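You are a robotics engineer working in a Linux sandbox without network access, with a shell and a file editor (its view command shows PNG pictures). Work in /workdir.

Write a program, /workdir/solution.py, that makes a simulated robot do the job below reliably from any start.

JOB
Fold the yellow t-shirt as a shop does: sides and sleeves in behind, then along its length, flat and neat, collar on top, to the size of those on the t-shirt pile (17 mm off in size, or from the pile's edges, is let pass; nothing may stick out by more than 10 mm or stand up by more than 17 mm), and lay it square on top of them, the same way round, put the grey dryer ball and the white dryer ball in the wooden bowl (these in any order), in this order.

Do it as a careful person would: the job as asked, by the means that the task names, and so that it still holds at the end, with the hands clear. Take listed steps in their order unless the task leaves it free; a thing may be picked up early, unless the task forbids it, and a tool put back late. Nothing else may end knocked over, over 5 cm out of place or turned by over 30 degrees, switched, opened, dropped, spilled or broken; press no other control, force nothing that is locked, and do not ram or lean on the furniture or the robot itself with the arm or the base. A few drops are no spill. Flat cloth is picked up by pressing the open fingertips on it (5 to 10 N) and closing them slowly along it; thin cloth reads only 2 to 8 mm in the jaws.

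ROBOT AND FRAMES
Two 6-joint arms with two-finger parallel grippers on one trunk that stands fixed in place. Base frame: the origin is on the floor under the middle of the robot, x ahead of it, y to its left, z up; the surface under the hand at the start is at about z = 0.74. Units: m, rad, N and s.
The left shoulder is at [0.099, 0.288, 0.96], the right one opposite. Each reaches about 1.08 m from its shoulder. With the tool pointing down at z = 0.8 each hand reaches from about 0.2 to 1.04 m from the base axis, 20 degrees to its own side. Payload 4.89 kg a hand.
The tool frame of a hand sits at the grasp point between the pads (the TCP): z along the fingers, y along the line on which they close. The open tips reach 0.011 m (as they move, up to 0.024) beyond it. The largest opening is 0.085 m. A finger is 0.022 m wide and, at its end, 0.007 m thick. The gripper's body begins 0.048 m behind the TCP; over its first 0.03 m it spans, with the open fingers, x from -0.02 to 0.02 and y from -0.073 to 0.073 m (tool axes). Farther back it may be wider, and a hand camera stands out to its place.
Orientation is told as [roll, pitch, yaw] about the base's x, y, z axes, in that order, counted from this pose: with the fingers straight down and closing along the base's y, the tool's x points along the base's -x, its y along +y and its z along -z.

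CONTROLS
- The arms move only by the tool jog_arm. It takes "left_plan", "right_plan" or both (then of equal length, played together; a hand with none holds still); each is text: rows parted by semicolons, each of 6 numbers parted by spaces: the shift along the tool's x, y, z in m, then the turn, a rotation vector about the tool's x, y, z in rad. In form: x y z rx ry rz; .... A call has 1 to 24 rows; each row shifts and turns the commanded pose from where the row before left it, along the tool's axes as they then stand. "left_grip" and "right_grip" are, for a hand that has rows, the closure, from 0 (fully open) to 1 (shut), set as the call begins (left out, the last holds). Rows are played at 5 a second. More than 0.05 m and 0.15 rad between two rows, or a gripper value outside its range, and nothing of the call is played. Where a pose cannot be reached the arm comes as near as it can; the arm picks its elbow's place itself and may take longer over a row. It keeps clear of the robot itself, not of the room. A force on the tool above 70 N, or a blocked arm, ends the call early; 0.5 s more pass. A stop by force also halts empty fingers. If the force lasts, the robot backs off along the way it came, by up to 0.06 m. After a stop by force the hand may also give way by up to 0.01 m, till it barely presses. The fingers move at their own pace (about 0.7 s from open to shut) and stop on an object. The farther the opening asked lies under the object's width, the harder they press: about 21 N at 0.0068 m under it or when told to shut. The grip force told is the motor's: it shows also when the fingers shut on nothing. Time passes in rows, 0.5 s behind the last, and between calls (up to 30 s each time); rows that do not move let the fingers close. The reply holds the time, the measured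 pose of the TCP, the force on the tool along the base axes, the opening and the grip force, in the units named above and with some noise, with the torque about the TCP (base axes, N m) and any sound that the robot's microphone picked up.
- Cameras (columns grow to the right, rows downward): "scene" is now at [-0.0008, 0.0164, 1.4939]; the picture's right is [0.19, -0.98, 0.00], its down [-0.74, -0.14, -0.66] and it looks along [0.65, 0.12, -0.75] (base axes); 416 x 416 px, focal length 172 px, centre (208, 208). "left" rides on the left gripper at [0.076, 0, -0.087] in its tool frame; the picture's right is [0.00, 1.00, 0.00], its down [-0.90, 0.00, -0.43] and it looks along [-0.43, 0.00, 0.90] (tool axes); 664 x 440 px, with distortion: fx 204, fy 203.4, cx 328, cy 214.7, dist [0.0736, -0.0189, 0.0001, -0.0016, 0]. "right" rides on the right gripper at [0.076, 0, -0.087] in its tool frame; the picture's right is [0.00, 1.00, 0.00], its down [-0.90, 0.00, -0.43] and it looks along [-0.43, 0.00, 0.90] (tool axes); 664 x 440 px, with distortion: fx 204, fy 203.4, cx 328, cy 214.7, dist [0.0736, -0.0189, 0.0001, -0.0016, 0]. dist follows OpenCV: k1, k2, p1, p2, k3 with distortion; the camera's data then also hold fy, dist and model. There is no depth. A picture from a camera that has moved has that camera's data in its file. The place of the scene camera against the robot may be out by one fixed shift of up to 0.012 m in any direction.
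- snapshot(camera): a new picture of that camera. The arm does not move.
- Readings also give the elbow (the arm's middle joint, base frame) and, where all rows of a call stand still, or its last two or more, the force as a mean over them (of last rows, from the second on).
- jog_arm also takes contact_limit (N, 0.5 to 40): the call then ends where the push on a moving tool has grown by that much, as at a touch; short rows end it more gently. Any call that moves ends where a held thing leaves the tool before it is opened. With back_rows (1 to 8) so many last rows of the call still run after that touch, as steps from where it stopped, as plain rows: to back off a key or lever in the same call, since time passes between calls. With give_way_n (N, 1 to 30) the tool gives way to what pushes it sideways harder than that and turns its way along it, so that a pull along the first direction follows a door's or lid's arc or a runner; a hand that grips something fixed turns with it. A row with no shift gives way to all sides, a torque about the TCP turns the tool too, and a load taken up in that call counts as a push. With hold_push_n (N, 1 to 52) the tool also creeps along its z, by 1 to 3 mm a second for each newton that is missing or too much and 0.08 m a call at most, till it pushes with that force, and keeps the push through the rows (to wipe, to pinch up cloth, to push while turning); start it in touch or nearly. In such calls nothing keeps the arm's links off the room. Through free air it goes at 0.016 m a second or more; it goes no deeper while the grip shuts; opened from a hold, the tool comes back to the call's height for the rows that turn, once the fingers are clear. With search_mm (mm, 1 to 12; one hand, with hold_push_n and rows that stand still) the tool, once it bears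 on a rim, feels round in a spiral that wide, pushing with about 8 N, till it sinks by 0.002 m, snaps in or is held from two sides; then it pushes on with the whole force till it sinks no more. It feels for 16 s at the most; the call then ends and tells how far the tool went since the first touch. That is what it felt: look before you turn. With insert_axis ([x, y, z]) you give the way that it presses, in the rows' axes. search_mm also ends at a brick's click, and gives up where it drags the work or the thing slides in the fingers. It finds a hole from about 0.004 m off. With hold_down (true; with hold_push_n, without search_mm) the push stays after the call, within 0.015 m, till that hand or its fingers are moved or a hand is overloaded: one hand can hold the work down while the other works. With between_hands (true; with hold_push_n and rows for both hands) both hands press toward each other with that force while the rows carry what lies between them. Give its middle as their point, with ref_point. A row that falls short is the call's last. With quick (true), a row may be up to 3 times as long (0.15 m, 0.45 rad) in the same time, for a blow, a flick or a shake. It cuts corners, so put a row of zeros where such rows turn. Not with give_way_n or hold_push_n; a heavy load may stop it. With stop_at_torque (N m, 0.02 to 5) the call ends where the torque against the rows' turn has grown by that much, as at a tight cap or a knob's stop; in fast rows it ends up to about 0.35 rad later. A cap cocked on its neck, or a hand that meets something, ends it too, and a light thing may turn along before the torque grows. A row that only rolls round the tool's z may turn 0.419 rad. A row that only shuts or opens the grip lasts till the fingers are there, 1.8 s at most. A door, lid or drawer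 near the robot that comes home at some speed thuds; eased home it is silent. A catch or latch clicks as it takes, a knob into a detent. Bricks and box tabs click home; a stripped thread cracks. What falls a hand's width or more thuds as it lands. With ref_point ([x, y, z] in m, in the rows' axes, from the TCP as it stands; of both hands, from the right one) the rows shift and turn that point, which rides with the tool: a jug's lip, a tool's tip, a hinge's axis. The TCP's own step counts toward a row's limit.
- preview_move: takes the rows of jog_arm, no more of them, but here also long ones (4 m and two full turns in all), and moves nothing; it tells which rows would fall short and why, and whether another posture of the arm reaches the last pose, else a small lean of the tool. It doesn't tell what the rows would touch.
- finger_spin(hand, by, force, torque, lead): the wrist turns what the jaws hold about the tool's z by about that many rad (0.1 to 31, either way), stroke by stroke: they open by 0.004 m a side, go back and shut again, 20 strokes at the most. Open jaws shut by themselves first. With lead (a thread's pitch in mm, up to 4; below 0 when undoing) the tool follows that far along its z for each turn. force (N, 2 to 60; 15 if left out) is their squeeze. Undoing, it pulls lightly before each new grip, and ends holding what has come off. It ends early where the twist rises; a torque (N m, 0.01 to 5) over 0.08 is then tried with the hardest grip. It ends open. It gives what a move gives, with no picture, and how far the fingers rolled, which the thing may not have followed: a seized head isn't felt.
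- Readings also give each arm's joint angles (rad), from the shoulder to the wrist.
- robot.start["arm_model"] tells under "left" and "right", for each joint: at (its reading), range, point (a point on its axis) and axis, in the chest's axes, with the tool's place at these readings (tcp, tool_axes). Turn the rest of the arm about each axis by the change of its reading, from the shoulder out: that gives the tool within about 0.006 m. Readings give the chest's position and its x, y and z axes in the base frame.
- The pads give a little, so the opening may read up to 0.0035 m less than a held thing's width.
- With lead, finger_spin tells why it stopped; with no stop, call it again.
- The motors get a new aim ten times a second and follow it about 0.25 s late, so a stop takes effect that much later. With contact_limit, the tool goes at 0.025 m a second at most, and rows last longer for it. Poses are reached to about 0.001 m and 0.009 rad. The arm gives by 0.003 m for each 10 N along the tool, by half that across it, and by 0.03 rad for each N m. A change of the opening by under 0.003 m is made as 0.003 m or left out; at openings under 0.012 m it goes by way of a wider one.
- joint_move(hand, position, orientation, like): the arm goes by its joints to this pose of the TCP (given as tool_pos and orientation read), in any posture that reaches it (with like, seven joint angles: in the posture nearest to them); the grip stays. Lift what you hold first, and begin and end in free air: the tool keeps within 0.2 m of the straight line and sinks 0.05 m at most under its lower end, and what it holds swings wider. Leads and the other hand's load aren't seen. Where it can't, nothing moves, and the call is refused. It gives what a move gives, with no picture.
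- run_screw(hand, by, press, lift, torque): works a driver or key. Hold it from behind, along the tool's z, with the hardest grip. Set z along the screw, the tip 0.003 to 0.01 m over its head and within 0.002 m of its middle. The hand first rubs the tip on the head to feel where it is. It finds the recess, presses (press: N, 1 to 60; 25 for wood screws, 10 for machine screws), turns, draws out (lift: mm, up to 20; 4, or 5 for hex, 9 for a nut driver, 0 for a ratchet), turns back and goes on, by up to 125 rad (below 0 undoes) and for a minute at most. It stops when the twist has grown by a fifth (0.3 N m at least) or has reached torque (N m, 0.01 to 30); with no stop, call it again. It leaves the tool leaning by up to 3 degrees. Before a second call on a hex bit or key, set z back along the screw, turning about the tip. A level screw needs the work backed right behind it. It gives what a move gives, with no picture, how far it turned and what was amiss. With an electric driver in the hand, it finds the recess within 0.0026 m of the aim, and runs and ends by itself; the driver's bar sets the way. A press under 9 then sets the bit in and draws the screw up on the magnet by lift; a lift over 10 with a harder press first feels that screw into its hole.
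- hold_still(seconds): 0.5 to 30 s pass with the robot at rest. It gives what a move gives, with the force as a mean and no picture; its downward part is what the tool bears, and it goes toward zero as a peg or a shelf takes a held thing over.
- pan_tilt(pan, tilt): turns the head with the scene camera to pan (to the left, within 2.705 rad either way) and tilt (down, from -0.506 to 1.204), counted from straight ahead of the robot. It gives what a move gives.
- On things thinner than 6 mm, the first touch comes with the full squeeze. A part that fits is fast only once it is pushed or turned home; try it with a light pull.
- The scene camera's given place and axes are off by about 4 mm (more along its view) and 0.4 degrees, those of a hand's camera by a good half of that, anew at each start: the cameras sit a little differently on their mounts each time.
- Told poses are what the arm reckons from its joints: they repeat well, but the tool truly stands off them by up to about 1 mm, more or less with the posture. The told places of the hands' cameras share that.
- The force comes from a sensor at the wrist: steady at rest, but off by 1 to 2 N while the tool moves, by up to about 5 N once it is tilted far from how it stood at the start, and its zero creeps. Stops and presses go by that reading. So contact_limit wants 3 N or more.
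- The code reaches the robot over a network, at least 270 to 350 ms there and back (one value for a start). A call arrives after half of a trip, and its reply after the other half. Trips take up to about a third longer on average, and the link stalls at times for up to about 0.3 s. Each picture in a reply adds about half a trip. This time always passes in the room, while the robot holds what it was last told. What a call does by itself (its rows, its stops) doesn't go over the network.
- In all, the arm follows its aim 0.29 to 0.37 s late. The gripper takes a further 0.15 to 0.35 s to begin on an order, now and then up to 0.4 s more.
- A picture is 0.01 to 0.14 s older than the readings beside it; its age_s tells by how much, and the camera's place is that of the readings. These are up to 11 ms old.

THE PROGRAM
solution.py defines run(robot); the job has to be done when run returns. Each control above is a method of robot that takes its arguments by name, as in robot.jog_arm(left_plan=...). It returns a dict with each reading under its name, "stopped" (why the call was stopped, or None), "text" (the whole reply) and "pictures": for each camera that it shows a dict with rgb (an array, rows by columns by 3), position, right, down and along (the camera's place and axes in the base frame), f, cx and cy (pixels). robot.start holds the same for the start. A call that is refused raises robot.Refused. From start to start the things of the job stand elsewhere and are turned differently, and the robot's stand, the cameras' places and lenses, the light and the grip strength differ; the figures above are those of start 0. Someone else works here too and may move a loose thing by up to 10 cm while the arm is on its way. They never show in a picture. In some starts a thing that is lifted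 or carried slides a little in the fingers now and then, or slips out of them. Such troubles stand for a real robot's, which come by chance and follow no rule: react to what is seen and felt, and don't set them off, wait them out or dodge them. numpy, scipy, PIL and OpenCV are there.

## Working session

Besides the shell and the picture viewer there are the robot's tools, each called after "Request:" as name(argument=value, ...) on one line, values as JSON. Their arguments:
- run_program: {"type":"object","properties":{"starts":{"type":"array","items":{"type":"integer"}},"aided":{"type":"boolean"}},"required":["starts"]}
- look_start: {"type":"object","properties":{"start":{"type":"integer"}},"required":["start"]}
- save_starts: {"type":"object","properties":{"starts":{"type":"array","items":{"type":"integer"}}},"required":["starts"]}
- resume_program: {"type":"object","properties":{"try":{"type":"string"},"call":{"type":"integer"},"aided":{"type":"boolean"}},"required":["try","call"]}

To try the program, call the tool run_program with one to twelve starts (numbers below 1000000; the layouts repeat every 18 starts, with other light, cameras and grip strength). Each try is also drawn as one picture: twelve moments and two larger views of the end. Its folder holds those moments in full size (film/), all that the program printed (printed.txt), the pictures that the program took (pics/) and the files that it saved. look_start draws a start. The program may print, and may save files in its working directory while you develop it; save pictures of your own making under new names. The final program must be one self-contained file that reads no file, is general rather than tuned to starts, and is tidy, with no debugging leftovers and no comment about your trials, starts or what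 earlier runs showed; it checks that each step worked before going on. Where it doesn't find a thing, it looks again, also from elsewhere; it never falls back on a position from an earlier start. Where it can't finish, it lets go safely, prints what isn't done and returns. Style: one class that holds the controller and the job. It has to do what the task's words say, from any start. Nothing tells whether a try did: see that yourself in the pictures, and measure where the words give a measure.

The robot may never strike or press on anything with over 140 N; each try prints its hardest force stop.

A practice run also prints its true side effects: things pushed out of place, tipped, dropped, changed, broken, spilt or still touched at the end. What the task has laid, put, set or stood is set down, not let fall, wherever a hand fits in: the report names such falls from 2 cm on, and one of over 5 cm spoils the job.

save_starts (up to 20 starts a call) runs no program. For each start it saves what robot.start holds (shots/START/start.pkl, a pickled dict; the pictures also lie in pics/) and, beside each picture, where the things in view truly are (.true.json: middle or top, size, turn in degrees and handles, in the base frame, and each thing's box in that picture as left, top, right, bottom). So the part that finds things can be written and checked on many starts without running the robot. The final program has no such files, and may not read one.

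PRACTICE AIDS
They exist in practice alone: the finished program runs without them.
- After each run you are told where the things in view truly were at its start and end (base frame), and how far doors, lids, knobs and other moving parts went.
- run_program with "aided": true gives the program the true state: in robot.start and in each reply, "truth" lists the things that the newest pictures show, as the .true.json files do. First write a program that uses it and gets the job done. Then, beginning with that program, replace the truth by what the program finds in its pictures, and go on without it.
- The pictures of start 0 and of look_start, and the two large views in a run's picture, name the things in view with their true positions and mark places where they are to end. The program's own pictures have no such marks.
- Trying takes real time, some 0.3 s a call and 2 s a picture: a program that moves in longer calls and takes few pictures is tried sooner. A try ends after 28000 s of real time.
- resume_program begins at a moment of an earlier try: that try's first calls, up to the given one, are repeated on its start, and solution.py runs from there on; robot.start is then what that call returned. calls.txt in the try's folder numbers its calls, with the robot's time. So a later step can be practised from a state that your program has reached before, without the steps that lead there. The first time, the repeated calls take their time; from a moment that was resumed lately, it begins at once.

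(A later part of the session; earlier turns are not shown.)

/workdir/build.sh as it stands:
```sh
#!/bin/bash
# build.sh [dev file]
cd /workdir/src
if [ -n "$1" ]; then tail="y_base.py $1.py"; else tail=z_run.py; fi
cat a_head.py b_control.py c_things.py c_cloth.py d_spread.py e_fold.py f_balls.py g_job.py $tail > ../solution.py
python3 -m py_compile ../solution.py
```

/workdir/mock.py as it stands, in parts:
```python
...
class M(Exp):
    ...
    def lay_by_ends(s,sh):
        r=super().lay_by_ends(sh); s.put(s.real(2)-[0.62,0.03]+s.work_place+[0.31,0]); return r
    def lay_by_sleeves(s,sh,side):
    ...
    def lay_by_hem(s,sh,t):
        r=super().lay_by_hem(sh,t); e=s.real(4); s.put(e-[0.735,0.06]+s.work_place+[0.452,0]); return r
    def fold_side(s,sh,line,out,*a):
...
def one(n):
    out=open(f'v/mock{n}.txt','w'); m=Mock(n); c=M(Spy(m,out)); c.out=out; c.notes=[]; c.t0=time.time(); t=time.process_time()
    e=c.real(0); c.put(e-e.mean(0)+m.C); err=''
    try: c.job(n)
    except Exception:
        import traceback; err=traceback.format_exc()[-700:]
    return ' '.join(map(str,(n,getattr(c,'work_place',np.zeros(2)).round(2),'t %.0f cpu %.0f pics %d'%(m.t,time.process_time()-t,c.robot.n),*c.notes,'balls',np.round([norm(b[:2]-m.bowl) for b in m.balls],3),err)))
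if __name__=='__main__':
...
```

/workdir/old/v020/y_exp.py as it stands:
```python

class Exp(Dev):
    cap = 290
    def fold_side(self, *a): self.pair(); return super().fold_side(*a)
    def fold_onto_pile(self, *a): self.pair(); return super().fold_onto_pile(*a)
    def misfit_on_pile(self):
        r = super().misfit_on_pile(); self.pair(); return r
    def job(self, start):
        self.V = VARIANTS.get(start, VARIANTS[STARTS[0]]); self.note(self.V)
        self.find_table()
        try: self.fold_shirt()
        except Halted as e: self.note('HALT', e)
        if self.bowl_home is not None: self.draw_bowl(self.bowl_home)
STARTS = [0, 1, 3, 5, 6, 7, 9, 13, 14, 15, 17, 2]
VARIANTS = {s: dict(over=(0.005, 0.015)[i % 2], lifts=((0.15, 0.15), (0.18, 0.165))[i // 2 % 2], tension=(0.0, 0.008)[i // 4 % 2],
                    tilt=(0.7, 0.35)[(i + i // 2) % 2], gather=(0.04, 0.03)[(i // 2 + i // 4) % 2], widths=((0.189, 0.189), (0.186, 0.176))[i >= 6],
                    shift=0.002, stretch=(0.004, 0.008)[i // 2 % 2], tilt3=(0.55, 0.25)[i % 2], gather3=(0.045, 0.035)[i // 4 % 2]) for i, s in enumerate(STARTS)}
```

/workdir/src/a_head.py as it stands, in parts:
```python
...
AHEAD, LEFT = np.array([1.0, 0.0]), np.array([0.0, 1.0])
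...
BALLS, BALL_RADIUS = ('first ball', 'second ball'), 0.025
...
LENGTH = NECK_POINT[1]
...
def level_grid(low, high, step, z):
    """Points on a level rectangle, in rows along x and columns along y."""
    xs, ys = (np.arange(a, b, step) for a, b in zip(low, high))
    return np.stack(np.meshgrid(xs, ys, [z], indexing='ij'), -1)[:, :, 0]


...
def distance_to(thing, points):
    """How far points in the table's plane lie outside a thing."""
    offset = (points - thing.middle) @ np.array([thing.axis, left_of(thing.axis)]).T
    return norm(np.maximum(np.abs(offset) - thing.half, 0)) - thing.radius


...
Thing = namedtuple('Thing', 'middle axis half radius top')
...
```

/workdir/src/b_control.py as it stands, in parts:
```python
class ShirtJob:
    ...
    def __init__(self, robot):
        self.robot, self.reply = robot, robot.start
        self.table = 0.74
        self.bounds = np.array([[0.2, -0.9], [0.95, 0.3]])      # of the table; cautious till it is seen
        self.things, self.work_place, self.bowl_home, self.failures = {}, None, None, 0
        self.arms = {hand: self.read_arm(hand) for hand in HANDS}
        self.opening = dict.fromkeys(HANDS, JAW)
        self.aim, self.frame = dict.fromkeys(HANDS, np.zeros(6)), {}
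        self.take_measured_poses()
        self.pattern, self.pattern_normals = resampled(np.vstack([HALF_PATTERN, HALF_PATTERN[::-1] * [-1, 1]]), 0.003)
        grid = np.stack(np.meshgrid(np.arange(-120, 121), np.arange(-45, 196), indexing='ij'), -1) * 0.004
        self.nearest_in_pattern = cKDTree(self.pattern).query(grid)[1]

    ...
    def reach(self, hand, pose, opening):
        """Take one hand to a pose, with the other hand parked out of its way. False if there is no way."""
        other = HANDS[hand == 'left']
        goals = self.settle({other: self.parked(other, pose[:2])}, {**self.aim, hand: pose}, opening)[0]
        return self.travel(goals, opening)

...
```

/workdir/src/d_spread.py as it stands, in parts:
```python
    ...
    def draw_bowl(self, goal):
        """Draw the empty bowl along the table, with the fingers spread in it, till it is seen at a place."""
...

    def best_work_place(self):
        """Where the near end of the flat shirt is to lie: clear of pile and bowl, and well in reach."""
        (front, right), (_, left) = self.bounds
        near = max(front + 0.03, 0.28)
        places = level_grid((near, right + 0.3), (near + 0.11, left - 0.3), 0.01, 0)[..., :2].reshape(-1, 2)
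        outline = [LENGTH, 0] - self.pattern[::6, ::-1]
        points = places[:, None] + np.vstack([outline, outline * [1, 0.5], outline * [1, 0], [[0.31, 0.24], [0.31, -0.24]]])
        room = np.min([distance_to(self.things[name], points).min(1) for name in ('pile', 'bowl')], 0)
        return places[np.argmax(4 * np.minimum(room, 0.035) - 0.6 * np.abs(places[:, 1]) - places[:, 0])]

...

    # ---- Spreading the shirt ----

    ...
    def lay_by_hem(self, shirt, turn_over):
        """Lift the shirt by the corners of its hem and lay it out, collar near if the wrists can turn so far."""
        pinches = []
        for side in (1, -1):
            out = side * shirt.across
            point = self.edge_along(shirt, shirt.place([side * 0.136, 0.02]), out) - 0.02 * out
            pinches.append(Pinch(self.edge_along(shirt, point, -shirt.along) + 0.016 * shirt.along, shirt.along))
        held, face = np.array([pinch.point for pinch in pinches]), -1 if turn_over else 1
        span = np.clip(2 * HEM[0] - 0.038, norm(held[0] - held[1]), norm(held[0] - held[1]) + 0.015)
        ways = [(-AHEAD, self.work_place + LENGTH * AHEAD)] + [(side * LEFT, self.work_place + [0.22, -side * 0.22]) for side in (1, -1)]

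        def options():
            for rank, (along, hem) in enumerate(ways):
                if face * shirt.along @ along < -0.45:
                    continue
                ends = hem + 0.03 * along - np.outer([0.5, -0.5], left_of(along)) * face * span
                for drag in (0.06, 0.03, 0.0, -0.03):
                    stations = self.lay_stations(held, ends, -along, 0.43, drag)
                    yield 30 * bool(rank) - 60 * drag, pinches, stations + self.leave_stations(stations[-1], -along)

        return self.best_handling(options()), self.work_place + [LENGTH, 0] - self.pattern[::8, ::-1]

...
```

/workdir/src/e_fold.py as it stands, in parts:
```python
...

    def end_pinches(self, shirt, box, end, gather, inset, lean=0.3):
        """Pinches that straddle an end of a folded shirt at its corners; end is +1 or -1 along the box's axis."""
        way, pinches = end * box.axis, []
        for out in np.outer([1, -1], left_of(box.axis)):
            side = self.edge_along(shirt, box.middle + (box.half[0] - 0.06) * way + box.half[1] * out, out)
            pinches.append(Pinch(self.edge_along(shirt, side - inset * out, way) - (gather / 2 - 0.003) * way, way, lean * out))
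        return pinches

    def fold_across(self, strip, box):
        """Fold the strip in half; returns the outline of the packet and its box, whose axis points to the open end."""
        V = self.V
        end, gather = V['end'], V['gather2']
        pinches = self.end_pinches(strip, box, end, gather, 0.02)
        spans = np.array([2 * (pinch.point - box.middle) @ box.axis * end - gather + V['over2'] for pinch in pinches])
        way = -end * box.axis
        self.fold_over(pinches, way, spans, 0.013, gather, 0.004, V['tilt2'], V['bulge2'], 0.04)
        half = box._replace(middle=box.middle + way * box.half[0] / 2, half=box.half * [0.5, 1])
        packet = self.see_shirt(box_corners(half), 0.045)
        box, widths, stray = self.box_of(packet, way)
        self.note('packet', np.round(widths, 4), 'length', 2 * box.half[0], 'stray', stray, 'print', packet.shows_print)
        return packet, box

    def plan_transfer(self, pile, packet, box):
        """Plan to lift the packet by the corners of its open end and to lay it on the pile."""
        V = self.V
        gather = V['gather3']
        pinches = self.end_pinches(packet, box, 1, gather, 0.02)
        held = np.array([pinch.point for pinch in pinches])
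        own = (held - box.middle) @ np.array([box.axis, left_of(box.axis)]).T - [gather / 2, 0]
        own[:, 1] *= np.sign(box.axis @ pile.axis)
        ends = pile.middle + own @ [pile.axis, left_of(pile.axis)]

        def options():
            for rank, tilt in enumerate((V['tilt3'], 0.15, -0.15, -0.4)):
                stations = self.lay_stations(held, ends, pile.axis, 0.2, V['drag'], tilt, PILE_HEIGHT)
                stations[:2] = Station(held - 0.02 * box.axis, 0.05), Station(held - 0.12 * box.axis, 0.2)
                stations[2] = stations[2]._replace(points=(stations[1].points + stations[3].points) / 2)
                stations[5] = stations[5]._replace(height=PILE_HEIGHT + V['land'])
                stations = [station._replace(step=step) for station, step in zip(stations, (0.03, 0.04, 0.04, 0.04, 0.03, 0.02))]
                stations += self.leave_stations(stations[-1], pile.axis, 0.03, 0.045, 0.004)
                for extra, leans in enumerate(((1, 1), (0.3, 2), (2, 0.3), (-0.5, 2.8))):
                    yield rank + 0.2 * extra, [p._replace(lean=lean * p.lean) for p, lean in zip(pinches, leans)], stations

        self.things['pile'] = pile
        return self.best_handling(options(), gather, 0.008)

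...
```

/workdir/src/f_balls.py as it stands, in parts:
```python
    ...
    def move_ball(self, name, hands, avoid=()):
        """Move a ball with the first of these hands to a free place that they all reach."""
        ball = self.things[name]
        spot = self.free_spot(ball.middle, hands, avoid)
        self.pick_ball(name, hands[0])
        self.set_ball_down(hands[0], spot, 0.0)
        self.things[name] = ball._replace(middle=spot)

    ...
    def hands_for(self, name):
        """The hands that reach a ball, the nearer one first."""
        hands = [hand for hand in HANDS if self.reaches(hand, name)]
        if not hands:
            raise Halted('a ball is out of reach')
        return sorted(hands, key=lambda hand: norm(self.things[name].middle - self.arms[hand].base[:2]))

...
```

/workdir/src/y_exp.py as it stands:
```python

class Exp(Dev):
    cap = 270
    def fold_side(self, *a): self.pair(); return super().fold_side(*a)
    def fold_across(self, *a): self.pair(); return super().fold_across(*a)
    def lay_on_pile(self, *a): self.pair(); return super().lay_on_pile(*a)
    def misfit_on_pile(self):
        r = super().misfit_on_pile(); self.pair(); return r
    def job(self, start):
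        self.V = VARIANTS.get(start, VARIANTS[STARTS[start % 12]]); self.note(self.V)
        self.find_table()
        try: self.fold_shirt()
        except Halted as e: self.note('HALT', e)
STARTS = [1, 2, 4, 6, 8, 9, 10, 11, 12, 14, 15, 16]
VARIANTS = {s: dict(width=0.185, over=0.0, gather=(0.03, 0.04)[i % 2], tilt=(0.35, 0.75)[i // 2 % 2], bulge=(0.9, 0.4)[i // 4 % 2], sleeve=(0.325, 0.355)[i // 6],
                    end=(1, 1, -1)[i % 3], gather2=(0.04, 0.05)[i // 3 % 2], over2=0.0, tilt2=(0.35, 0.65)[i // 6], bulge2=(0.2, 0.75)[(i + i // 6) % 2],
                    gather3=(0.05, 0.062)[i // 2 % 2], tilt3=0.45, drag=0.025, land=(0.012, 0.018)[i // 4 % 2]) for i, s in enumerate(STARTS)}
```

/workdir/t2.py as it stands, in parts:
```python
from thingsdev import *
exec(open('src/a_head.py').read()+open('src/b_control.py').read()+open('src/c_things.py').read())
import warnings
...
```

```bash
cd /workdir; python3 - <<'E'
t=open('src/d_spread.py').read()
a=t.index('    def best_work_place'); b=t.index('    # ---- Spreading')
t=t[:a]+'''    def best_place(self, outline):
        """Where the near end of a flat shirt of this outline is to lie: clear of pile and bowl, and well in reach."""
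        (front, right), (_, left) = self.bounds
        near = max(front + 0.03, 0.28)
        places = level_grid((near, right + 0.3), (near + 0.11, left - 0.3), 0.01, 0)[..., :2].reshape(-1, 2)
        points = places[:, None] + np.vstack([outline * [1, share] for share in (1, 0.5, 0)])
        room = np.min([distance_to(self.things[name], points).min(1) for name in ('pile', 'bowl')], 0)
        return places[np.argmax(8 * np.minimum(room, 0.035) - 0.6 * np.abs(places[:, 1]) - places[:, 0])]

    def make_room(self):
        """Choose where to spread and to fold the shirt, and clear these places.

        A bowl that crowds them out of the left arm's reach is drawn aside.
        """
        collar_ahead = self.pattern[::6, ::-1]
        if self.best_place(collar_ahead)[1] < -0.2 and self.bowl_home is None:
            self.bowl_home = self.things['bowl'].middle
            self.draw_bowl(np.array([self.bowl_home[0], self.bounds[1, 1] - 0.13]))
        self.spread_place, self.fold_place = map(self.best_place, (collar_ahead, [LENGTH, 0] - collar_ahead))
        zones = [Thing(place + 0.24 * AHEAD, AHEAD, np.array([0.26, width]), 0.05, self.table)
                 for place, width in ((self.spread_place, 0.23), (self.fold_place, 0.16))]
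        for name in BALLS:
            if min(distance_to(zone, self.things[name].middle) for zone in zones) < BALL_RADIUS:
                self.move_ball(name, self.hands_for(name)[:1], zones)

'''+t[b:]
t=t.replace("(-AHEAD, self.work_place + LENGTH * AHEAD)","(-AHEAD, self.fold_place + LENGTH * AHEAD)").replace("self.work_place + [LENGTH, 0] -","self.fold_place + [LENGTH, 0] -").replace("self.work_place","self.spread_place")
open('src/d_spread.py','w').write(t)
t=open('src/b_control.py').read()
t=t.replace("        self.things, self.work_place, self.bowl_home, self.failures = {}, None, None, 0\n","        self.things, self.failures = {}, 0\n        self.spread_place = self.fold_place = self.bowl_home = None\n")
open('src/b_control.py','w').write(t)
t=open('mock.py').read()
t=t.replace("s.work_place+[0.452,0]","s.fold_place+[0.452,0]").replace("s.work_place","s.spread_place").replace("getattr(c,'work_place',np.zeros(2)).round(2)","c.spread_place.round(2),c.fold_place.round(2)")
open('mock.py','w').write(t)
E
./build.sh y_exp; export OMP_NUM_THREADS=1 OPENBLAS_NUM_THREADS=1; time python3 mock.py "range(18)" | cut -c1-220
```

```text
0 [0.33 0.01] [0.33 0.06] t 186 cpu 5 pics 21 l0.01/0.1s lr0.03/0.1s rl0.03/0.8s rl-3.53/0.3s lr0.15/0.1s lr0.02/0.2s rl0.02/0.1s lr0.02/0.1s balls [0.744 0.747] 
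1 [0.28 0.  ] [0.28 0.  ] t 204 cpu 5 pics 22 l0.01/0.1s lr0.03/0.1s rl0.03/0.8s rl-3.57/0.3s rl0.06/0.2s lr0.06/0.1s rl0.02/0.1s lr0.88/0.3s balls [0.816 0.82 ] 
2 [0.47 0.  ] [0.47 0.  ] t 187 cpu 4 pics 21 l0.13/0.1s lr0.03/0.1s rl0.03/0.3s rl-1.61/0.3s lr0.42/0.1s rl0.43/0.2s rl0.44/0.2s lr0.59/0.2s balls [0.806 0.852] 
3 [ 0.28 -0.06] [ 0.28 -0.01] t 188 cpu 5 pics 21 l0.01/0.1s lr0.02/0.3s rl0.02/0.7s rl-3.57/0.3s rl0.05/0.2s lr0.09/0.1s rl0.02/0.1s lr0.88/0.3s balls [0.783 0.687] 
4 [0.43 0.  ] [0.43 0.  ] t 170 cpu 4 pics 20 l0.06/0.1s lr0.03/0.1s rl0.03/0.3s rl-2.57/0.3s lr0.65/0.1s rl0.74/0.2s rl0.02/0.1s rl0.99/0.3s balls [0.773 0.931] 
5 [0.53 0.17] [0.51 0.23] t 103 cpu 3 pics 11 l0.02/0.1s lr0.54/0.2s rl0.54/0.2s rl0.88/0.6s FAIL/0.0s balls [0.823 0.808] 
6 [ 0.28 -0.05] [0.28 0.01] t 204 cpu 6 pics 22 l0.01/0.1s lr0.02/0.2s rl0.02/0.7s rl-3.57/0.3s rl0.07/0.2s lr0.07/0.1s rl0.02/0.1s lr1.15/0.7s balls [0.8  0.74] 
7 [ 0.28 -0.16] [ 0.28 -0.08] t 205 cpu 8 pics 23 l0.23/0.2s lr0.03/0.1s rl0.02/0.5s rl-3.57/0.2s rl0.02/0.2s lr0.18/0.1s rl0.04/0.2s FAIL/2.3s lr0.09/0.2s lr0.16/0.2s balls [0.937 0.936] 
8 [0.37 0.  ] [0.33 0.07] t 184 cpu 5 pics 21 l0.01/0.1s lr0.02/0.2s rl0.02/0.6s rl-3.54/0.3s lr0.16/0.1s lr0.02/0.2s rl0.02/0.1s lr0.02/0.1s balls [0.704 0.728] 
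9 [ 0.48 -0.05] [0.48 0.  ] t 184 cpu 5 pics 20 l0.16/0.1s lr0.05/0.2s rl0.05/0.3s rl-1.62/0.3s lr0.32/0.1s rl0.60/0.3s rl0.02/0.1s rl1.94/1.0s balls [0.835 0.743] 
10 [0.43 0.  ] [0.43 0.  ] t 170 cpu 4 pics 20 l0.07/0.1s lr0.03/0.1s rl0.03/0.3s rl-2.57/0.2s lr0.61/0.1s rl0.72/0.2s rl1.07/0.2s lr1.07/0.2s balls [0.694 0.756] 
11 [0.43 0.  ] [0.43 0.  ] t 186 cpu 5 pics 21 l0.06/0.1s lr0.03/0.1s rl0.03/0.3s rl-2.57/0.3s lr0.60/0.1s rl0.71/0.2s rl1.09/0.2s lr0.37/0.2s balls [0.778 0.858] 
12 [0.32 0.  ] [0.32 0.  ] t 184 cpu 5 pics 21 l0.01/0.1s lr0.03/0.2s rl0.02/0.8s rl-3.57/0.3s lr0.06/0.1s lr0.06/0.1s rl0.02/0.1s rl0.06/0.2s balls [0.787 0.813] 
13 [ 0.48 -0.17] [ 0.48 -0.08] t 210 cpu 7 pics 23 r0.44/0.2s lr0.15/0.2s rl0.19/0.4s rl-1.78/0.3s rl0.67/0.2s rl0.90/0.1s rl0.70/0.2s FAIL/2.0s lr0.24/0.3s lr0.09/0.2s balls [0.919 1.02 ] 
14 [0.47 0.  ] [0.47 0.  ] t 184 cpu 5 pics 21 l0.13/0.2s lr0.03/0.1s rl0.03/0.3s rl-1.62/0.3s lr0.35/0.1s rl0.34/0.2s rl2.00/0.2s lr1.82/0.9s balls [0.856 0.942] 
15 [0.33 0.  ] [0.32 0.06] t 186 cpu 5 pics 21 l0.01/0.1s lr0.03/0.2s rl0.02/0.8s rl-3.55/0.3s lr0.10/0.1s lr0.12/0.3s rl0.04/0.1s lr0.02/0.2s balls [0.722 0.764] 
16 [0.39 0.  ] [0.38 0.06] t 186 cpu 5 pics 21 l0.02/0.1s lr0.03/0.1s rl0.03/0.3s rl-3.36/0.3s lr0.12/0.1s lr0.31/0.3s rl0.02/0.2s rl0.02/0.1s balls [0.712 0.671] 
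17 [0.57 0.  ] [0.57 0.04] t 103 cpu 4 pics 13 l0.40/0.1s lr1.03/0.2s rl0.98/0.3s rl2.53/0.9s lr1.04/0.1s FAIL/0.0s balls [0.768 0.868] 
real	0m47.122s
user	1m26.408s
sys	0m3.363s
```

```bash
cd /workdir; python3 - <<'E'
t=open('src/e_fold.py').read()
t=t.replace("def end_pinches(self, shirt, box, end, gather, inset, lean=0.3):","def end_pinches(self, shirt, box, end, gather, beyond, tip, inset=0.02):")
t=t.replace("(gather / 2 - 0.003) * way, way, lean * out))","(gather / 2 - beyond) * way, way, 0.25 * out + tip * way))")
t=t.replace("""        end, gather = V['end'], V['gather2']
        pinches = self.end_pinches(strip, box, end, gather, 0.02)""","""        end, gather = V['end'], V['pinch2'][0]
        pinches = self.end_pinches(strip, box, end, *V['pinch2'])""")
t=t.replace("""        gather = V['gather3']
        pinches = self.end_pinches(packet, box, 1, gather, 0.02)""","""        gather = V['pinch3'][0]
        pinches = self.end_pinches(packet, box, 1, *V['pinch3'])""")
t=t.replace("""                for extra, leans in enumerate(((1, 1), (0.3, 2), (2, 0.3), (-0.5, 2.8))):
                    yield rank + 0.2 * extra, [p._replace(lean=lean * p.lean) for p, lean in zip(pinches, leans)], stations
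""","""                yield rank, pinches, stations
""")
open('src/e_fold.py','w').write(t)
t=open('src/y_exp.py').read()
t=t[:t.index('STARTS = ')]+'''STARTS = [0, 18, 8, 26, 12, 30, 15, 33, 16, 2, 11, 1]
VARIANTS = {s: dict(width=0.185, over=0.0, gather=(0.03, 0.04)[i % 2], tilt=(0.35, 0.75)[i // 2 % 2], bulge=(0.9, 0.4)[i // 4 % 2], sleeve=(0.325, 0.355)[i // 6],
                    end=(1, 1, -1)[i % 3], pinch2=((0.045, 0.003, 0.04), (0.045, -0.01, 0.0))[i // 3 % 2], over2=0.0, tilt2=(0.35, 0.65)[i // 6], bulge2=(0.2, 0.75)[(i + i // 6) % 2],
                    pinch3=((0.055, 0.004, 0.08), (0.05, -0.012, 0.0), (0.064, -0.006, 0.0))[(i + i // 3) % 3], tilt3=0.45, drag=0.025, land=(0.012, 0.018)[i // 4 % 2]) for i, s in enumerate(STARTS)}
'''
open('src/y_exp.py','w').write(t)
E
./build.sh y_exp; export OMP_NUM_THREADS=1 OPENBLAS_NUM_THREADS=1; time python3 mock.py "[0, 18, 8, 26, 12, 30, 15, 33, 16, 2, 11, 1]" | cut -c1-220; tail -32 v/mock0.txt | cut -c1-200
```

```text
0 [0.33 0.01] [0.33 0.06] t 185 cpu 5 pics 21 l0.01/0.1s lr0.03/0.1s rl0.03/0.8s rl-3.53/0.3s lr0.15/0.1s lr0.02/0.2s rl0.02/0.1s lr0.04/0.1s balls [0.744 0.747] 
18 [0.33 0.01] [0.33 0.06] t 185 cpu 5 pics 21 l0.01/0.1s lr0.03/0.1s rl0.03/0.8s rl-3.53/0.3s lr0.14/0.1s lr0.02/0.2s rl0.02/0.1s lr0.02/0.1s balls [0.744 0.747] 
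8 [0.37 0.  ] [0.33 0.07] t 185 cpu 5 pics 21 l0.01/0.1s lr0.02/0.3s rl0.02/0.6s rl-3.54/0.3s lr0.16/0.1s lr0.21/0.3s rl0.02/0.1s rl0.04/0.2s balls [0.704 0.728] 
26 [0.37 0.  ] [0.33 0.07] t 185 cpu 5 pics 21 l0.01/0.1s lr0.02/0.3s rl0.02/0.6s rl-3.54/0.3s lr0.15/0.1s lr0.19/0.3s rl0.02/0.1s lr0.02/0.1s balls [0.704 0.728] 
12 [0.32 0.  ] [0.32 0.  ] t 185 cpu 5 pics 21 l0.01/0.1s lr0.03/0.2s rl0.02/0.8s rl-3.57/0.3s rl0.06/0.2s lr0.06/0.1s rl0.02/0.1s lr0.09/0.2s balls [0.787 0.813] 
30 [0.32 0.  ] [0.32 0.  ] t 185 cpu 5 pics 21 l0.01/0.1s lr0.03/0.2s rl0.02/0.8s rl-3.57/0.3s rl0.06/0.2s lr0.06/0.1s rl0.02/0.1s rl0.09/0.2s balls [0.787 0.813] 
15 [0.33 0.  ] [0.32 0.06] t 185 cpu 5 pics 21 l0.01/0.1s lr0.03/0.2s rl0.02/0.7s rl-3.55/0.3s lr0.10/0.1s lr0.06/0.2s rl0.04/0.1s lr0.03/0.2s balls [0.722 0.764] 
33 [0.33 0.  ] [0.32 0.06] t 185 cpu 5 pics 21 l0.01/0.1s lr0.03/0.2s rl0.02/0.7s rl-3.55/0.3s lr0.10/0.1s lr0.06/0.2s rl0.04/0.1s lr0.02/0.2s balls [0.722 0.764] 
16 [0.39 0.  ] [0.38 0.06] t 185 cpu 4 pics 21 l0.02/0.1s lr0.03/0.1s rl0.03/0.3s rl-3.36/0.3s lr0.10/0.1s lr0.10/0.3s rl0.02/0.1s rl0.04/0.2s balls [0.712 0.671] 
2 [0.47 0.  ] [0.47 0.  ] t 186 cpu 4 pics 21 l0.13/0.1s lr0.03/0.1s rl0.03/0.3s rl-1.61/0.3s lr0.35/0.1s rl0.34/0.2s rl1.85/0.2s lr0.84/0.2s balls [0.806 0.852] 
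11 [0.43 0.  ] [0.43 0.  ] t 186 cpu 4 pics 21 l0.06/0.1s lr0.03/0.1s rl0.03/0.3s rl-2.57/0.3s lr0.61/0.1s rl0.72/0.2s rl0.89/0.2s lr0.39/0.2s balls [0.778 0.858] 
1 [0.28 0.  ] [0.28 0.  ] t 218 cpu 6 pics 23 l0.01/0.1s lr0.03/0.1s rl0.03/0.7s rl-3.57/0.3s lr0.05/0.1s lr0.08/0.1s rl0.02/0.1s FAIL/0.9s rl0.18/0.2s rl0.17/0.2s balls [0.816 0.82 ] 
  PIC#15 right
fold [0.327 0.333] 0.015909162480373915
[4] t 140.0 n9 o0.045  |l [0.37, 0.134, 0.76, -1.581, -0.037, 0.25] F0 w0.045 |r [0.371, -0.009, 0.76, -1.581, -0.043, -0.25] F0 w0.045
[4] t 141.7 n4 o0.045  |l [0.37, 0.134, 0.742, -1.581, -0.037, 0.25] F0.1 w0.045 |r [0.371, -0.009, 0.742, -1.581, -0.043, -0.25] F0.2 w0.045
[4] t 143.2 n3 o0.045  |l [0.37, 0.134, 0.741, -1.581, -0.037, 0.25] F6.5 w0.045 |r [0.371, -0.009, 0.741, -1.581, -0.043, -0.25] F6.5 w0.045
[4] t 144.9 n4 o0.000  |l [0.37, 0.134, 0.74, -1.581, -0.037, 0.25] F9.3 w0.004 |r [0.371, -0.009, 0.74, -1.581, -0.043, -0.25] F9.3 w0.004
[4] t 149.0 n16 o0.000  |l [0.703, 0.131, 0.753, -1.581, 0.312, 0.247] F0 w0.004 |r [0.698, -0.012, 0.753, -1.581, 0.307, -0.253] F0 w0.004
[4] t 151.7 n9 o0.024  |l [0.743, 0.13, 0.853, -1.581, 0.312, 0.247] F0 w0.024 |r [0.738, -0.013, 0.853, -1.581, 0.307, -0.253] F0 w0.024
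[4] t 153.8 n6 o0.085  |l [0.6, 0.5, 0.99, 0.0, 0.0, 0.0] F0 w0.085 |r [0.669, -0.0, 0.954, -1.571, -0.0, -0.12] F0 w0.085
  PIC#16 right
packet [0.1844 0.1831] length 0.22265935960683148 stray 0.000908490424333133 print True
[5] t 155.7 n2 o0.085  |r [0.759, -0.0, 0.954, -1.571, -0.0, -0.12] F0 w0.085
PAIR
  PIC#17 right
[5] t 158.2 n5 o0.085  |l [0.473, 0.15, 0.99, 0.0, 0.0, 0.0] F0 w0.085 |r [0.473, -0.377, 0.994, -1.571, -0.0, -0.12] F0 w0.085
  PIC#18 right
transfer 0.037479226440848196
[5] t 161.5 n9 o0.055  |l [0.756, 0.13, 0.76, -1.579, 0.082, 0.249] F0 w0.055 |r [0.754, -0.013, 0.76, -1.579, 0.078, -0.251] F0 w0.055
[5] t 163.2 n4 o0.055  |l [0.756, 0.13, 0.746, -1.579, 0.082, 0.249] F0 w0.055 |r [0.754, -0.013, 0.746, -1.579, 0.078, -0.251] F0 w0.055
[5] t 164.7 n3 o0.055  |l [0.756, 0.13, 0.745, -1.579, 0.082, 0.249] F0 w0.055 |r [0.754, -0.013, 0.745, -1.579, 0.078, -0.251] F0 w0.055
[5] t 166.2 n3 o0.055  |l [0.756, 0.13, 0.743, -1.579, 0.082, 0.249] F0 w0.055 |r [0.754, -0.013, 0.743, -1.579, 0.078, -0.251] F0 w0.055
[5] t 167.7 n3 o0.055  |l [0.756, 0.13, 0.741, -1.579, 0.082, 0.249] F6.2 w0.055 |r [0.754, -0.013, 0.741, -1.579, 0.078, -0.251] F6.3 w0.055
[5] t 169.4 n4 o0.000  |l [0.756, 0.13, 0.74, -1.579, 0.082, 0.249] F9.5 w0.004 |r [0.754, -0.013, 0.74, -1.579, 0.078, -0.251] F9.6 w0.004
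[5] t 173.9 n18 o0.000  |l [0.378, -0.165, 0.997, -1.572, 0.08, 0.25] F0 w0.004 |r [0.377, -0.308, 0.997, -1.572, 0.08, -0.25] F0 w0.004
[5] t 178.2 n17 o0.000  |l [0.533, -0.245, 0.794, -1.571, 0.53, 0.25] F0 w0.004 |r [0.532, -0.388, 0.794, -1.571, 0.53, -0.25] F0 w0.004
[5] t 180.9 n9 o0.030  |l [0.578, -0.245, 0.894, -1.571, 0.47, 0.354] F0 w0.03 |r [0.577, -0.388, 0.894, -1.571, 0.53, -0.25] F0 w0.03
[5] t 183.0 n6 o0.085  |l [0.473, 0.15, 0.99, 0.0, 0.0, 0.0] F0 w0.085 |r [0.473, -0.377, 0.954, -1.571, -0.0, -0.12] F0 w0.085
  PIC#19 right
beyond far,left / near,right [[0.0005, 0.001], [0.0009, 0.0005]] area 0.0443 print True
[5] t 184.9 n2 o0.085  |r [0.563, -0.377, 0.954, -1.571, -0.0, -0.12] F0 w0.085
PAIR
  PIC#20 right
real	0m30.395s
user	0m56.075s
sys	0m2.115s
```

```bash
cd /workdir; sed -i 's/STARTS = \[0, 18, 8, 26, 12, 30, 15, 33, 16, 2, 11, 1\]/STARTS = [0, 18, 8, 26, 12, 30, 15, 33, 16, 2, 11, 34]/; s/cap = 270/cap = 250/' src/y_exp.py; ./build.sh y_exp
```

```text
(no output)
```

Request:
run_program(starts=[0,18,8,26,12,30,15,33,16,2,11,34], aided=true)

```text
start 0: the program ran to its end; ended at 196 s after 92 calls; force stops 0; side effects: none; picture: runs/021_start0/film.png
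truly, at the start (base frame, m): yellow t-shirt middle [0.494, 0.42, 0.766], its own corners (two of the hem, then the upper outer ends) [[0.513, 0.415, 0.741], [0.472, 0.468, 0.741], [0.446, 0.502, 0.745], [0.568, 0.355, 0.741]], the middle of its top edge [0.48, 0.534, 0.741], 24% lying open; grey dryer ball middle [0.778, -0.198, 0.765], turned -91.0 degrees; bowl top [0.662, 0.4, 0.746], turned -110.0 degrees; white dryer ball middle [0.672, -0.347, 0.765], turned -103.0 degrees; folded blue t-shirt middle [0.473, -0.317, 0.771], turned -90.0 degrees; wooden bowl middle [0.662, 0.4, 0.763], turned -110.0 degrees; folded green t-shirt middle [0.472, -0.326, 0.75], turned -93.0 degrees
truly, at the end (base frame, m): yellow t-shirt middle [0.447, -0.317, 0.794], its own corners (two of the hem, then the upper outer ends) [[0.559, -0.268, 0.797], [0.56, -0.344, 0.788], [0.472, -0.294, 0.786], [0.431, -0.361, 0.795]], the middle of its top edge [0.548, -0.307, 0.79], 27% lying open; grey dryer ball middle [0.781, -0.335, 0.765], turned -91.0 degrees; bowl top [0.662, 0.4, 0.746], turned -110.0 degrees; white dryer ball middle [0.672, -0.347, 0.765], turned -103.0 degrees; folded blue t-shirt middle [0.473, -0.317, 0.771], turned -90.0 degrees; folded green t-shirt middle [0.472, -0.326, 0.75], turned -93.0 degrees; wooden bowl middle [0.662, 0.4, 0.763], turned -110.0 degrees

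start 18: the program ran to its end; ended at 225 s after 98 calls; force stops 0; side effects: none; picture: runs/021_start18/film.png
truly, at the start (base frame, m): yellow t-shirt middle [0.494, 0.42, 0.766], its own corners (two of the hem, then the upper outer ends) [[0.513, 0.415, 0.741], [0.472, 0.468, 0.741], [0.446, 0.502, 0.745], [0.568, 0.355, 0.741]], the middle of its top edge [0.48, 0.534, 0.741], 24% lying open; grey dryer ball middle [0.778, -0.198, 0.765], turned -91.0 degrees; bowl top [0.662, 0.4, 0.746], turned -110.0 degrees; white dryer ball middle [0.672, -0.347, 0.765], turned -103.0 degrees; wooden bowl middle [0.662, 0.4, 0.763], turned -110.0 degrees; folded blue t-shirt middle [0.473, -0.317, 0.771], turned -90.0 degrees; folded green t-shirt middle [0.472, -0.326, 0.75], turned -93.0 degrees; laundry whitener box middle [0.94, 0.65, 0.825], turned -84.0 degrees
truly, at the end (base frame, m): yellow t-shirt middle [0.449, -0.319, 0.796], its own corners (two of the hem, then the upper outer ends) [[0.531, -0.279, 0.792], [0.547, -0.359, 0.785], [0.493, -0.332, 0.787], [0.506, -0.286, 0.795]], the middle of its top edge [0.551, -0.327, 0.788], 26% lying open; grey dryer ball middle [0.778, -0.339, 0.765], turned -91.0 degrees; bowl top [0.662, 0.4, 0.746], turned -110.0 degrees; white dryer ball middle [0.672, -0.347, 0.765], turned -103.0 degrees; folded blue t-shirt middle [0.473, -0.317, 0.771], turned -90.0 degrees; folded green t-shirt middle [0.472, -0.326, 0.75], turned -93.0 degrees; wooden bowl middle [0.662, 0.4, 0.763], turned -110.0 degrees; dryer sheets box middle [0.93, -0.55, 0.79], turned -98.0 degrees

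start 8: the program ran to its end; ended at 214 s after 98 calls; force stops 0; side effects: none; picture: runs/021_start8/film.png
truly, at the start (base frame, m): yellow t-shirt middle [0.475, 0.352, 0.766], its own corners (two of the hem, then the upper outer ends) [[0.494, 0.349, 0.741], [0.45, 0.399, 0.741], [0.422, 0.431, 0.745], [0.554, 0.293, 0.741]], the middle of its top edge [0.453, 0.465, 0.741], 24% lying open; grey dryer ball middle [0.763, -0.246, 0.765], turned -108.0 degrees; bowl top [0.662, 0.345, 0.746], turned -111.0 degrees; white dryer ball middle [0.696, -0.382, 0.765], turned -100.0 degrees; wooden bowl middle [0.662, 0.345, 0.763], turned -111.0 degrees; folded blue t-shirt middle [0.464, -0.299, 0.771], turned -80.0 degrees; folded green t-shirt middle [0.467, -0.301, 0.75], turned -83.0 degrees
truly, at the end (base frame, m): yellow t-shirt middle [0.44, -0.302, 0.798], its own corners (two of the hem, then the upper outer ends) [[0.515, -0.247, 0.812], [0.523, -0.33, 0.82], [0.458, -0.269, 0.79], [0.441, -0.329, 0.792]], the middle of its top edge [0.52, -0.278, 0.808], 25% lying open; grey dryer ball middle [0.797, -0.355, 0.765], turned -108.0 degrees; bowl top [0.662, 0.345, 0.746], turned -111.0 degrees; white dryer ball middle [0.696, -0.382, 0.765], turned -100.0 degrees; folded blue t-shirt middle [0.464, -0.299, 0.771], turned -80.0 degrees; folded green t-shirt middle [0.467, -0.301, 0.75], turned -83.0 degrees; wooden bowl middle [0.662, 0.345, 0.763], turned -111.0 degrees

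start 26: the program ran to its end; ended at 215 s after 98 calls; force stops 0; side effects: none; picture: runs/021_start26/film.png
truly, at the start (base frame, m): yellow t-shirt middle [0.475, 0.352, 0.766], its own corners (two of the hem, then the upper outer ends) [[0.494, 0.349, 0.741], [0.45, 0.399, 0.741], [0.422, 0.431, 0.745], [0.554, 0.293, 0.741]], the middle of its top edge [0.453, 0.465, 0.741], 24% lying open; grey dryer ball middle [0.763, -0.246, 0.765], turned -108.0 degrees; bowl top [0.662, 0.345, 0.746], turned -111.0 degrees; white dryer ball middle [0.696, -0.382, 0.765], turned -100.0 degrees; wooden bowl middle [0.662, 0.345, 0.763], turned -111.0 degrees; folded blue t-shirt middle [0.464, -0.299, 0.771], turned -80.0 degrees; folded green t-shirt middle [0.467, -0.301, 0.75], turned -83.0 degrees
truly, at the end (base frame, m): yellow t-shirt middle [0.44, -0.302, 0.798], its own corners (two of the hem, then the upper outer ends) [[0.526, -0.251, 0.783], [0.52, -0.316, 0.783], [0.494, -0.306, 0.794], [0.454, -0.328, 0.799]], the middle of its top edge [0.543, -0.297, 0.806], 23% lying open; grey dryer ball middle [0.814, -0.355, 0.765], turned -108.0 degrees; bowl top [0.662, 0.345, 0.746], turned -111.0 degrees; white dryer ball middle [0.696, -0.382, 0.765], turned -100.0 degrees; folded blue t-shirt middle [0.464, -0.299, 0.771], turned -80.0 degrees; folded green t-shirt middle [0.467, -0.301, 0.75], turned -83.0 degrees; wooden bowl middle [0.662, 0.345, 0.763], turned -111.0 degrees

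start 12: the program ran to its end; ended at 212 s after 98 calls; force stops 0; side effects: none; picture: runs/021_start12/film.png
truly, at the start (base frame, m): yellow t-shirt middle [0.477, 0.449, 0.766], its own corners (two of the hem, then the upper outer ends) [[0.496, 0.446, 0.741], [0.452, 0.497, 0.741], [0.424, 0.528, 0.745], [0.555, 0.389, 0.741]], the middle of its top edge [0.456, 0.562, 0.741], 24% lying open; grey dryer ball middle [0.694, -0.265, 0.765], turned -92.0 degrees; bowl top [0.694, 0.431, 0.746], turned -115.0 degrees; white dryer ball middle [0.758, -0.379, 0.765], turned -70.0 degrees; wooden bowl middle [0.694, 0.431, 0.763], turned -115.0 degrees; folded blue t-shirt middle [0.456, -0.371, 0.771], turned -90.0 degrees; folded green t-shirt middle [0.455, -0.38, 0.75], turned -93.0 degrees; laundry whitener box middle [0.94, 0.65, 0.825], turned -84.0 degrees
truly, at the end (base frame, m): yellow t-shirt middle [0.428, -0.374, 0.796], its own corners (two of the hem, then the upper outer ends) [[0.532, -0.328, 0.79], [0.529, -0.411, 0.793], [0.414, -0.481, 0.789], [0.441, -0.399, 0.786]], the middle of its top edge [0.529, -0.379, 0.788], 27% lying open; grey dryer ball middle [0.661, -0.4, 0.765], turned -92.0 degrees; bowl top [0.694, 0.431, 0.746], turned -115.0 degrees; white dryer ball middle [0.758, -0.379, 0.765], turned -70.0 degrees; folded blue t-shirt middle [0.456, -0.371, 0.771], turned -90.0 degrees; folded green t-shirt middle [0.455, -0.38, 0.75], turned -93.0 degrees; wooden bowl middle [0.694, 0.431, 0.763], turned -115.0 degrees

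start 30: the program ran to its end; ended at 208 s after 99 calls; force stops 0; side effects: none; picture: runs/021_start30/film.png
truly, at the start (base frame, m): yellow t-shirt middle [0.477, 0.449, 0.766], its own corners (two of the hem, then the upper outer ends) [[0.496, 0.446, 0.741], [0.452, 0.497, 0.741], [0.424, 0.528, 0.745], [0.555, 0.389, 0.741]], the middle of its top edge [0.456, 0.562, 0.741], 24% lying open; grey dryer ball middle [0.694, -0.265, 0.765], turned -92.0 degrees; bowl top [0.694, 0.431, 0.746], turned -115.0 degrees; white dryer ball middle [0.758, -0.379, 0.765], turned -70.0 degrees; wooden bowl middle [0.694, 0.431, 0.763], turned -115.0 degrees
truly, at the end (base frame, m): yellow t-shirt middle [0.44, -0.373, 0.797], its own corners (two of the hem, then the upper outer ends) [[0.559, -0.333, 0.808], [0.559, -0.409, 0.806], [0.44, -0.376, 0.794], [0.422, -0.373, 0.79]], the middle of its top edge [0.519, -0.369, 0.799], 28% lying open; grey dryer ball middle [0.655, -0.375, 0.765], turned -92.0 degrees; bowl top [0.694, 0.431, 0.746], turned -115.0 degrees; white dryer ball middle [0.758, -0.379, 0.765], turned -70.0 degrees; folded blue t-shirt middle [0.456, -0.371, 0.771], turned -90.0 degrees; folded green t-shirt middle [0.455, -0.38, 0.75], turned -93.0 degrees; wooden bowl middle [0.694, 0.431, 0.763], turned -115.0 degrees

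start 15: the program ran to its end; ended at 215 s after 97 calls; force stops 0; side effects: none; picture: runs/021_start15/film.png
truly, at the start (base frame, m): yellow t-shirt middle [0.473, 0.453, 0.766], its own corners (two of the hem, then the upper outer ends) [[0.492, 0.453, 0.741], [0.441, 0.496, 0.741], [0.409, 0.523, 0.745], [0.56, 0.405, 0.741]], the middle of its top edge [0.435, 0.562, 0.741], 24% lying open; grey dryer ball middle [0.725, -0.271, 0.765], turned -83.0 degrees; bowl top [0.678, 0.358, 0.746], turned -57.0 degrees; white dryer ball middle [0.676, -0.406, 0.765], turned -60.0 degrees; wooden bowl middle [0.678, 0.358, 0.763], turned -57.0 degrees; folded blue t-shirt middle [0.457, -0.317, 0.771], turned -89.0 degrees; folded green t-shirt middle [0.456, -0.325, 0.75], turned -92.0 degrees
truly, at the end (base frame, m): yellow t-shirt middle [0.434, -0.318, 0.798], its own corners (two of the hem, then the upper outer ends) [[0.515, -0.279, 0.8], [0.52, -0.345, 0.783], [0.464, -0.353, 0.794], [0.444, -0.278, 0.796]], the middle of its top edge [0.532, -0.316, 0.788], 27% lying open; grey dryer ball middle [0.782, -0.355, 0.765], turned -82.0 degrees; bowl top [0.678, 0.358, 0.746], turned -57.0 degrees; white dryer ball middle [0.676, -0.406, 0.765], turned -60.0 degrees; folded blue t-shirt middle [0.457, -0.317, 0.771], turned -89.0 degrees; folded green t-shirt middle [0.456, -0.325, 0.75], turned -92.0 degrees; wooden bowl middle [0.678, 0.358, 0.763], turned -57.0 degrees

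start 33: the program ran to its end; ended at 220 s after 99 calls; force stops 0; side effects: none; picture: runs/021_start33/film.png
truly, at the start (base frame, m): yellow t-shirt middle [0.473, 0.453, 0.766], its own corners (two of the hem, then the upper outer ends) [[0.492, 0.453, 0.741], [0.441, 0.496, 0.741], [0.409, 0.523, 0.745], [0.56, 0.405, 0.741]], the middle of its top edge [0.435, 0.562, 0.741], 24% lying open; grey dryer ball middle [0.725, -0.271, 0.765], turned -83.0 degrees; bowl top [0.678, 0.358, 0.746], turned -57.0 degrees; white dryer ball middle [0.676, -0.406, 0.765], turned -60.0 degrees; folded blue t-shirt middle [0.457, -0.317, 0.771], turned -89.0 degrees; wooden bowl middle [0.678, 0.358, 0.763], turned -57.0 degrees; folded green t-shirt middle [0.456, -0.325, 0.75], turned -92.0 degrees
truly, at the end (base frame, m): yellow t-shirt middle [0.4, -0.348, 0.792], its own corners (two of the hem, then the upper outer ends) [[0.53, -0.287, 0.797], [0.527, -0.351, 0.801], [0.445, -0.377, 0.79], [0.297, -0.334, 0.79]], the middle of its top edge [0.452, -0.416, 0.804], 30% lying open; grey dryer ball middle [0.8, -0.344, 0.765], turned -82.0 degrees; bowl top [0.678, 0.358, 0.746], turned -57.0 degrees; white dryer ball middle [0.676, -0.406, 0.765], turned -60.0 degrees; folded blue t-shirt middle [0.462, -0.316, 0.771], turned -88.0 degrees; folded green t-shirt middle [0.457, -0.325, 0.75], turned -91.0 degrees; wooden bowl middle [0.678, 0.358, 0.763], turned -57.0 degrees

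start 16: the program ran to its end; ended at 214 s after 99 calls; force stops 0; side effects: none; picture: runs/021_start16/film.png
truly, at the start (base frame, m): yellow t-shirt middle [0.545, 0.489, 0.766], its own corners (two of the hem, then the upper outer ends) [[0.563, 0.482, 0.741], [0.529, 0.54, 0.741], [0.508, 0.576, 0.745], [0.611, 0.415, 0.741]], the middle of its top edge [0.546, 0.604, 0.741], 24% lying open; grey dryer ball middle [0.84, -0.097, 0.765], turned -98.0 degrees; bowl top [0.742, 0.362, 0.746], turned -67.0 degrees; white dryer ball middle [0.728, -0.309, 0.765], turned -83.0 degrees; folded blue t-shirt middle [0.516, -0.314, 0.771], turned -90.0 degrees; folded green t-shirt middle [0.515, -0.324, 0.75], turned -93.0 degrees; wooden bowl middle [0.742, 0.362, 0.763], turned -67.0 degrees
truly, at the end (base frame, m): yellow t-shirt middle [0.498, -0.319, 0.798], its own corners (two of the hem, then the upper outer ends) [[0.56, -0.257, 0.813], [0.593, -0.343, 0.814], [0.509, -0.301, 0.803], [0.513, -0.268, 0.792]], the middle of its top edge [0.574, -0.29, 0.795], 28% lying open; grey dryer ball middle [0.848, -0.344, 0.765], turned -98.0 degrees; white dryer ball middle [0.728, -0.309, 0.765], turned -83.0 degrees; folded blue t-shirt middle [0.516, -0.314, 0.771], turned -90.0 degrees; folded green t-shirt middle [0.515, -0.324, 0.75], turned -93.0 degrees; wooden bowl middle [0.742, 0.362, 0.763], turned -67.0 degrees

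start 2: the program ran to its end; ended at 173 s after 82 calls; force stops 0; side effects: none; picture: runs/021_start2/film.png
truly, at the start (base frame, m): yellow t-shirt middle [0.611, 0.424, 0.766], its own corners (two of the hem, then the upper outer ends) [[0.629, 0.421, 0.741], [0.584, 0.47, 0.741], [0.555, 0.501, 0.745], [0.691, 0.366, 0.741]], the middle of its top edge [0.586, 0.536, 0.741], 24% lying open; grey dryer ball middle [0.925, -0.195, 0.765], turned -117.0 degrees; bowl top [0.843, 0.452, 0.746], turned -94.0 degrees; white dryer ball middle [0.864, -0.4, 0.765], turned -64.0 degrees; folded blue t-shirt middle [0.606, -0.427, 0.771], turned -84.0 degrees; folded green t-shirt middle [0.608, -0.432, 0.75], turned -87.0 degrees; wooden bowl middle [0.843, 0.452, 0.763], turned -94.0 degrees
truly, at the end (base frame, m): yellow t-shirt middle [0.825, 0.006, 0.755], its own corners (two of the hem, then the upper outer ends) [[0.944, 0.026, 0.752], [0.927, -0.038, 0.749], [0.828, -0.011, 0.744], [0.845, 0.039, 0.753]], the middle of its top edge [0.859, -0.006, 0.784], 29% lying open; grey dryer ball middle [0.963, -0.36, 0.765], turned -113.0 degrees; bowl top [0.843, 0.452, 0.746], turned -94.0 degrees; white dryer ball middle [0.864, -0.4, 0.765], turned -64.0 degrees; folded blue t-shirt middle [0.606, -0.427, 0.771], turned -84.0 degrees; folded green t-shirt middle [0.608, -0.432, 0.75], turned -87.0 degrees

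start 11: the program ran to its end; ended at 227 s after 98 calls; force stops 0; side effects: none; picture: runs/021_start11/film.png
truly, at the start (base frame, m): yellow t-shirt middle [0.578, 0.351, 0.766], its own corners (two of the hem, then the upper outer ends) [[0.597, 0.348, 0.741], [0.553, 0.398, 0.741], [0.524, 0.43, 0.745], [0.657, 0.292, 0.741]], the middle of its top edge [0.556, 0.464, 0.741], 24% lying open; grey dryer ball middle [0.875, -0.294, 0.765], turned -76.0 degrees; bowl top [0.744, 0.371, 0.746], turned -99.0 degrees; white dryer ball middle [0.771, -0.487, 0.765], turned -63.0 degrees; wooden bowl middle [0.744, 0.371, 0.763], turned -99.0 degrees; folded blue t-shirt middle [0.576, -0.378, 0.771], turned -90.0 degrees; folded green t-shirt middle [0.574, -0.387, 0.75], turned -93.0 degrees
truly, at the end (base frame, m): yellow t-shirt middle [0.553, -0.381, 0.797], its own corners (two of the hem, then the upper outer ends) [[0.637, -0.338, 0.786], [0.639, -0.384, 0.791], [0.583, -0.422, 0.794], [0.572, -0.351, 0.793]], the middle of its top edge [0.662, -0.385, 0.783], 25% lying open; grey dryer ball middle [0.879, -0.4, 0.765], turned -75.0 degrees; bowl top [0.745, 0.371, 0.746], turned -99.0 degrees; white dryer ball middle [0.771, -0.487, 0.765], turned -63.0 degrees; folded blue t-shirt middle [0.576, -0.378, 0.771], turned -90.0 degrees; folded green t-shirt middle [0.574, -0.387, 0.75], turned -93.0 degrees; wooden bowl middle [0.745, 0.371, 0.763], turned -99.0 degrees

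start 34: the program ran to its end; ended at 204 s after 95 calls; force stops 0; side effects: none; picture: runs/021_start34/film.png
truly, at the start (base frame, m): yellow t-shirt middle [0.545, 0.489, 0.766], its own corners (two of the hem, then the upper outer ends) [[0.563, 0.482, 0.741], [0.529, 0.54, 0.741], [0.508, 0.576, 0.745], [0.611, 0.415, 0.741]], the middle of its top edge [0.546, 0.604, 0.741], 24% lying open; grey dryer ball middle [0.84, -0.097, 0.765], turned -98.0 degrees; bowl top [0.742, 0.362, 0.746], turned -67.0 degrees; white dryer ball middle [0.728, -0.309, 0.765], turned -83.0 degrees; wooden bowl middle [0.742, 0.362, 0.763], turned -67.0 degrees; folded blue t-shirt middle [0.516, -0.314, 0.771], turned -90.0 degrees; folded green t-shirt middle [0.515, -0.324, 0.75], turned -93.0 degrees
truly, at the end (base frame, m): yellow t-shirt middle [0.495, -0.313, 0.797], its own corners (two of the hem, then the upper outer ends) [[0.605, -0.274, 0.795], [0.608, -0.35, 0.798], [0.542, -0.374, 0.8], [0.518, -0.284, 0.796]], the middle of its top edge [0.569, -0.319, 0.803], 24% lying open; grey dryer ball middle [0.83, -0.345, 0.765], turned -104.0 degrees; bowl top [0.742, 0.362, 0.746], turned -67.0 degrees; white dryer ball middle [0.728, -0.309, 0.765], turned -83.0 degrees; folded blue t-shirt middle [0.516, -0.314, 0.771], turned -90.0 degrees; folded green t-shirt middle [0.515, -0.324, 0.75], turned -93.0 degrees; wooden bowl middle [0.742, 0.362, 0.763], turned -67.0 degrees
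```

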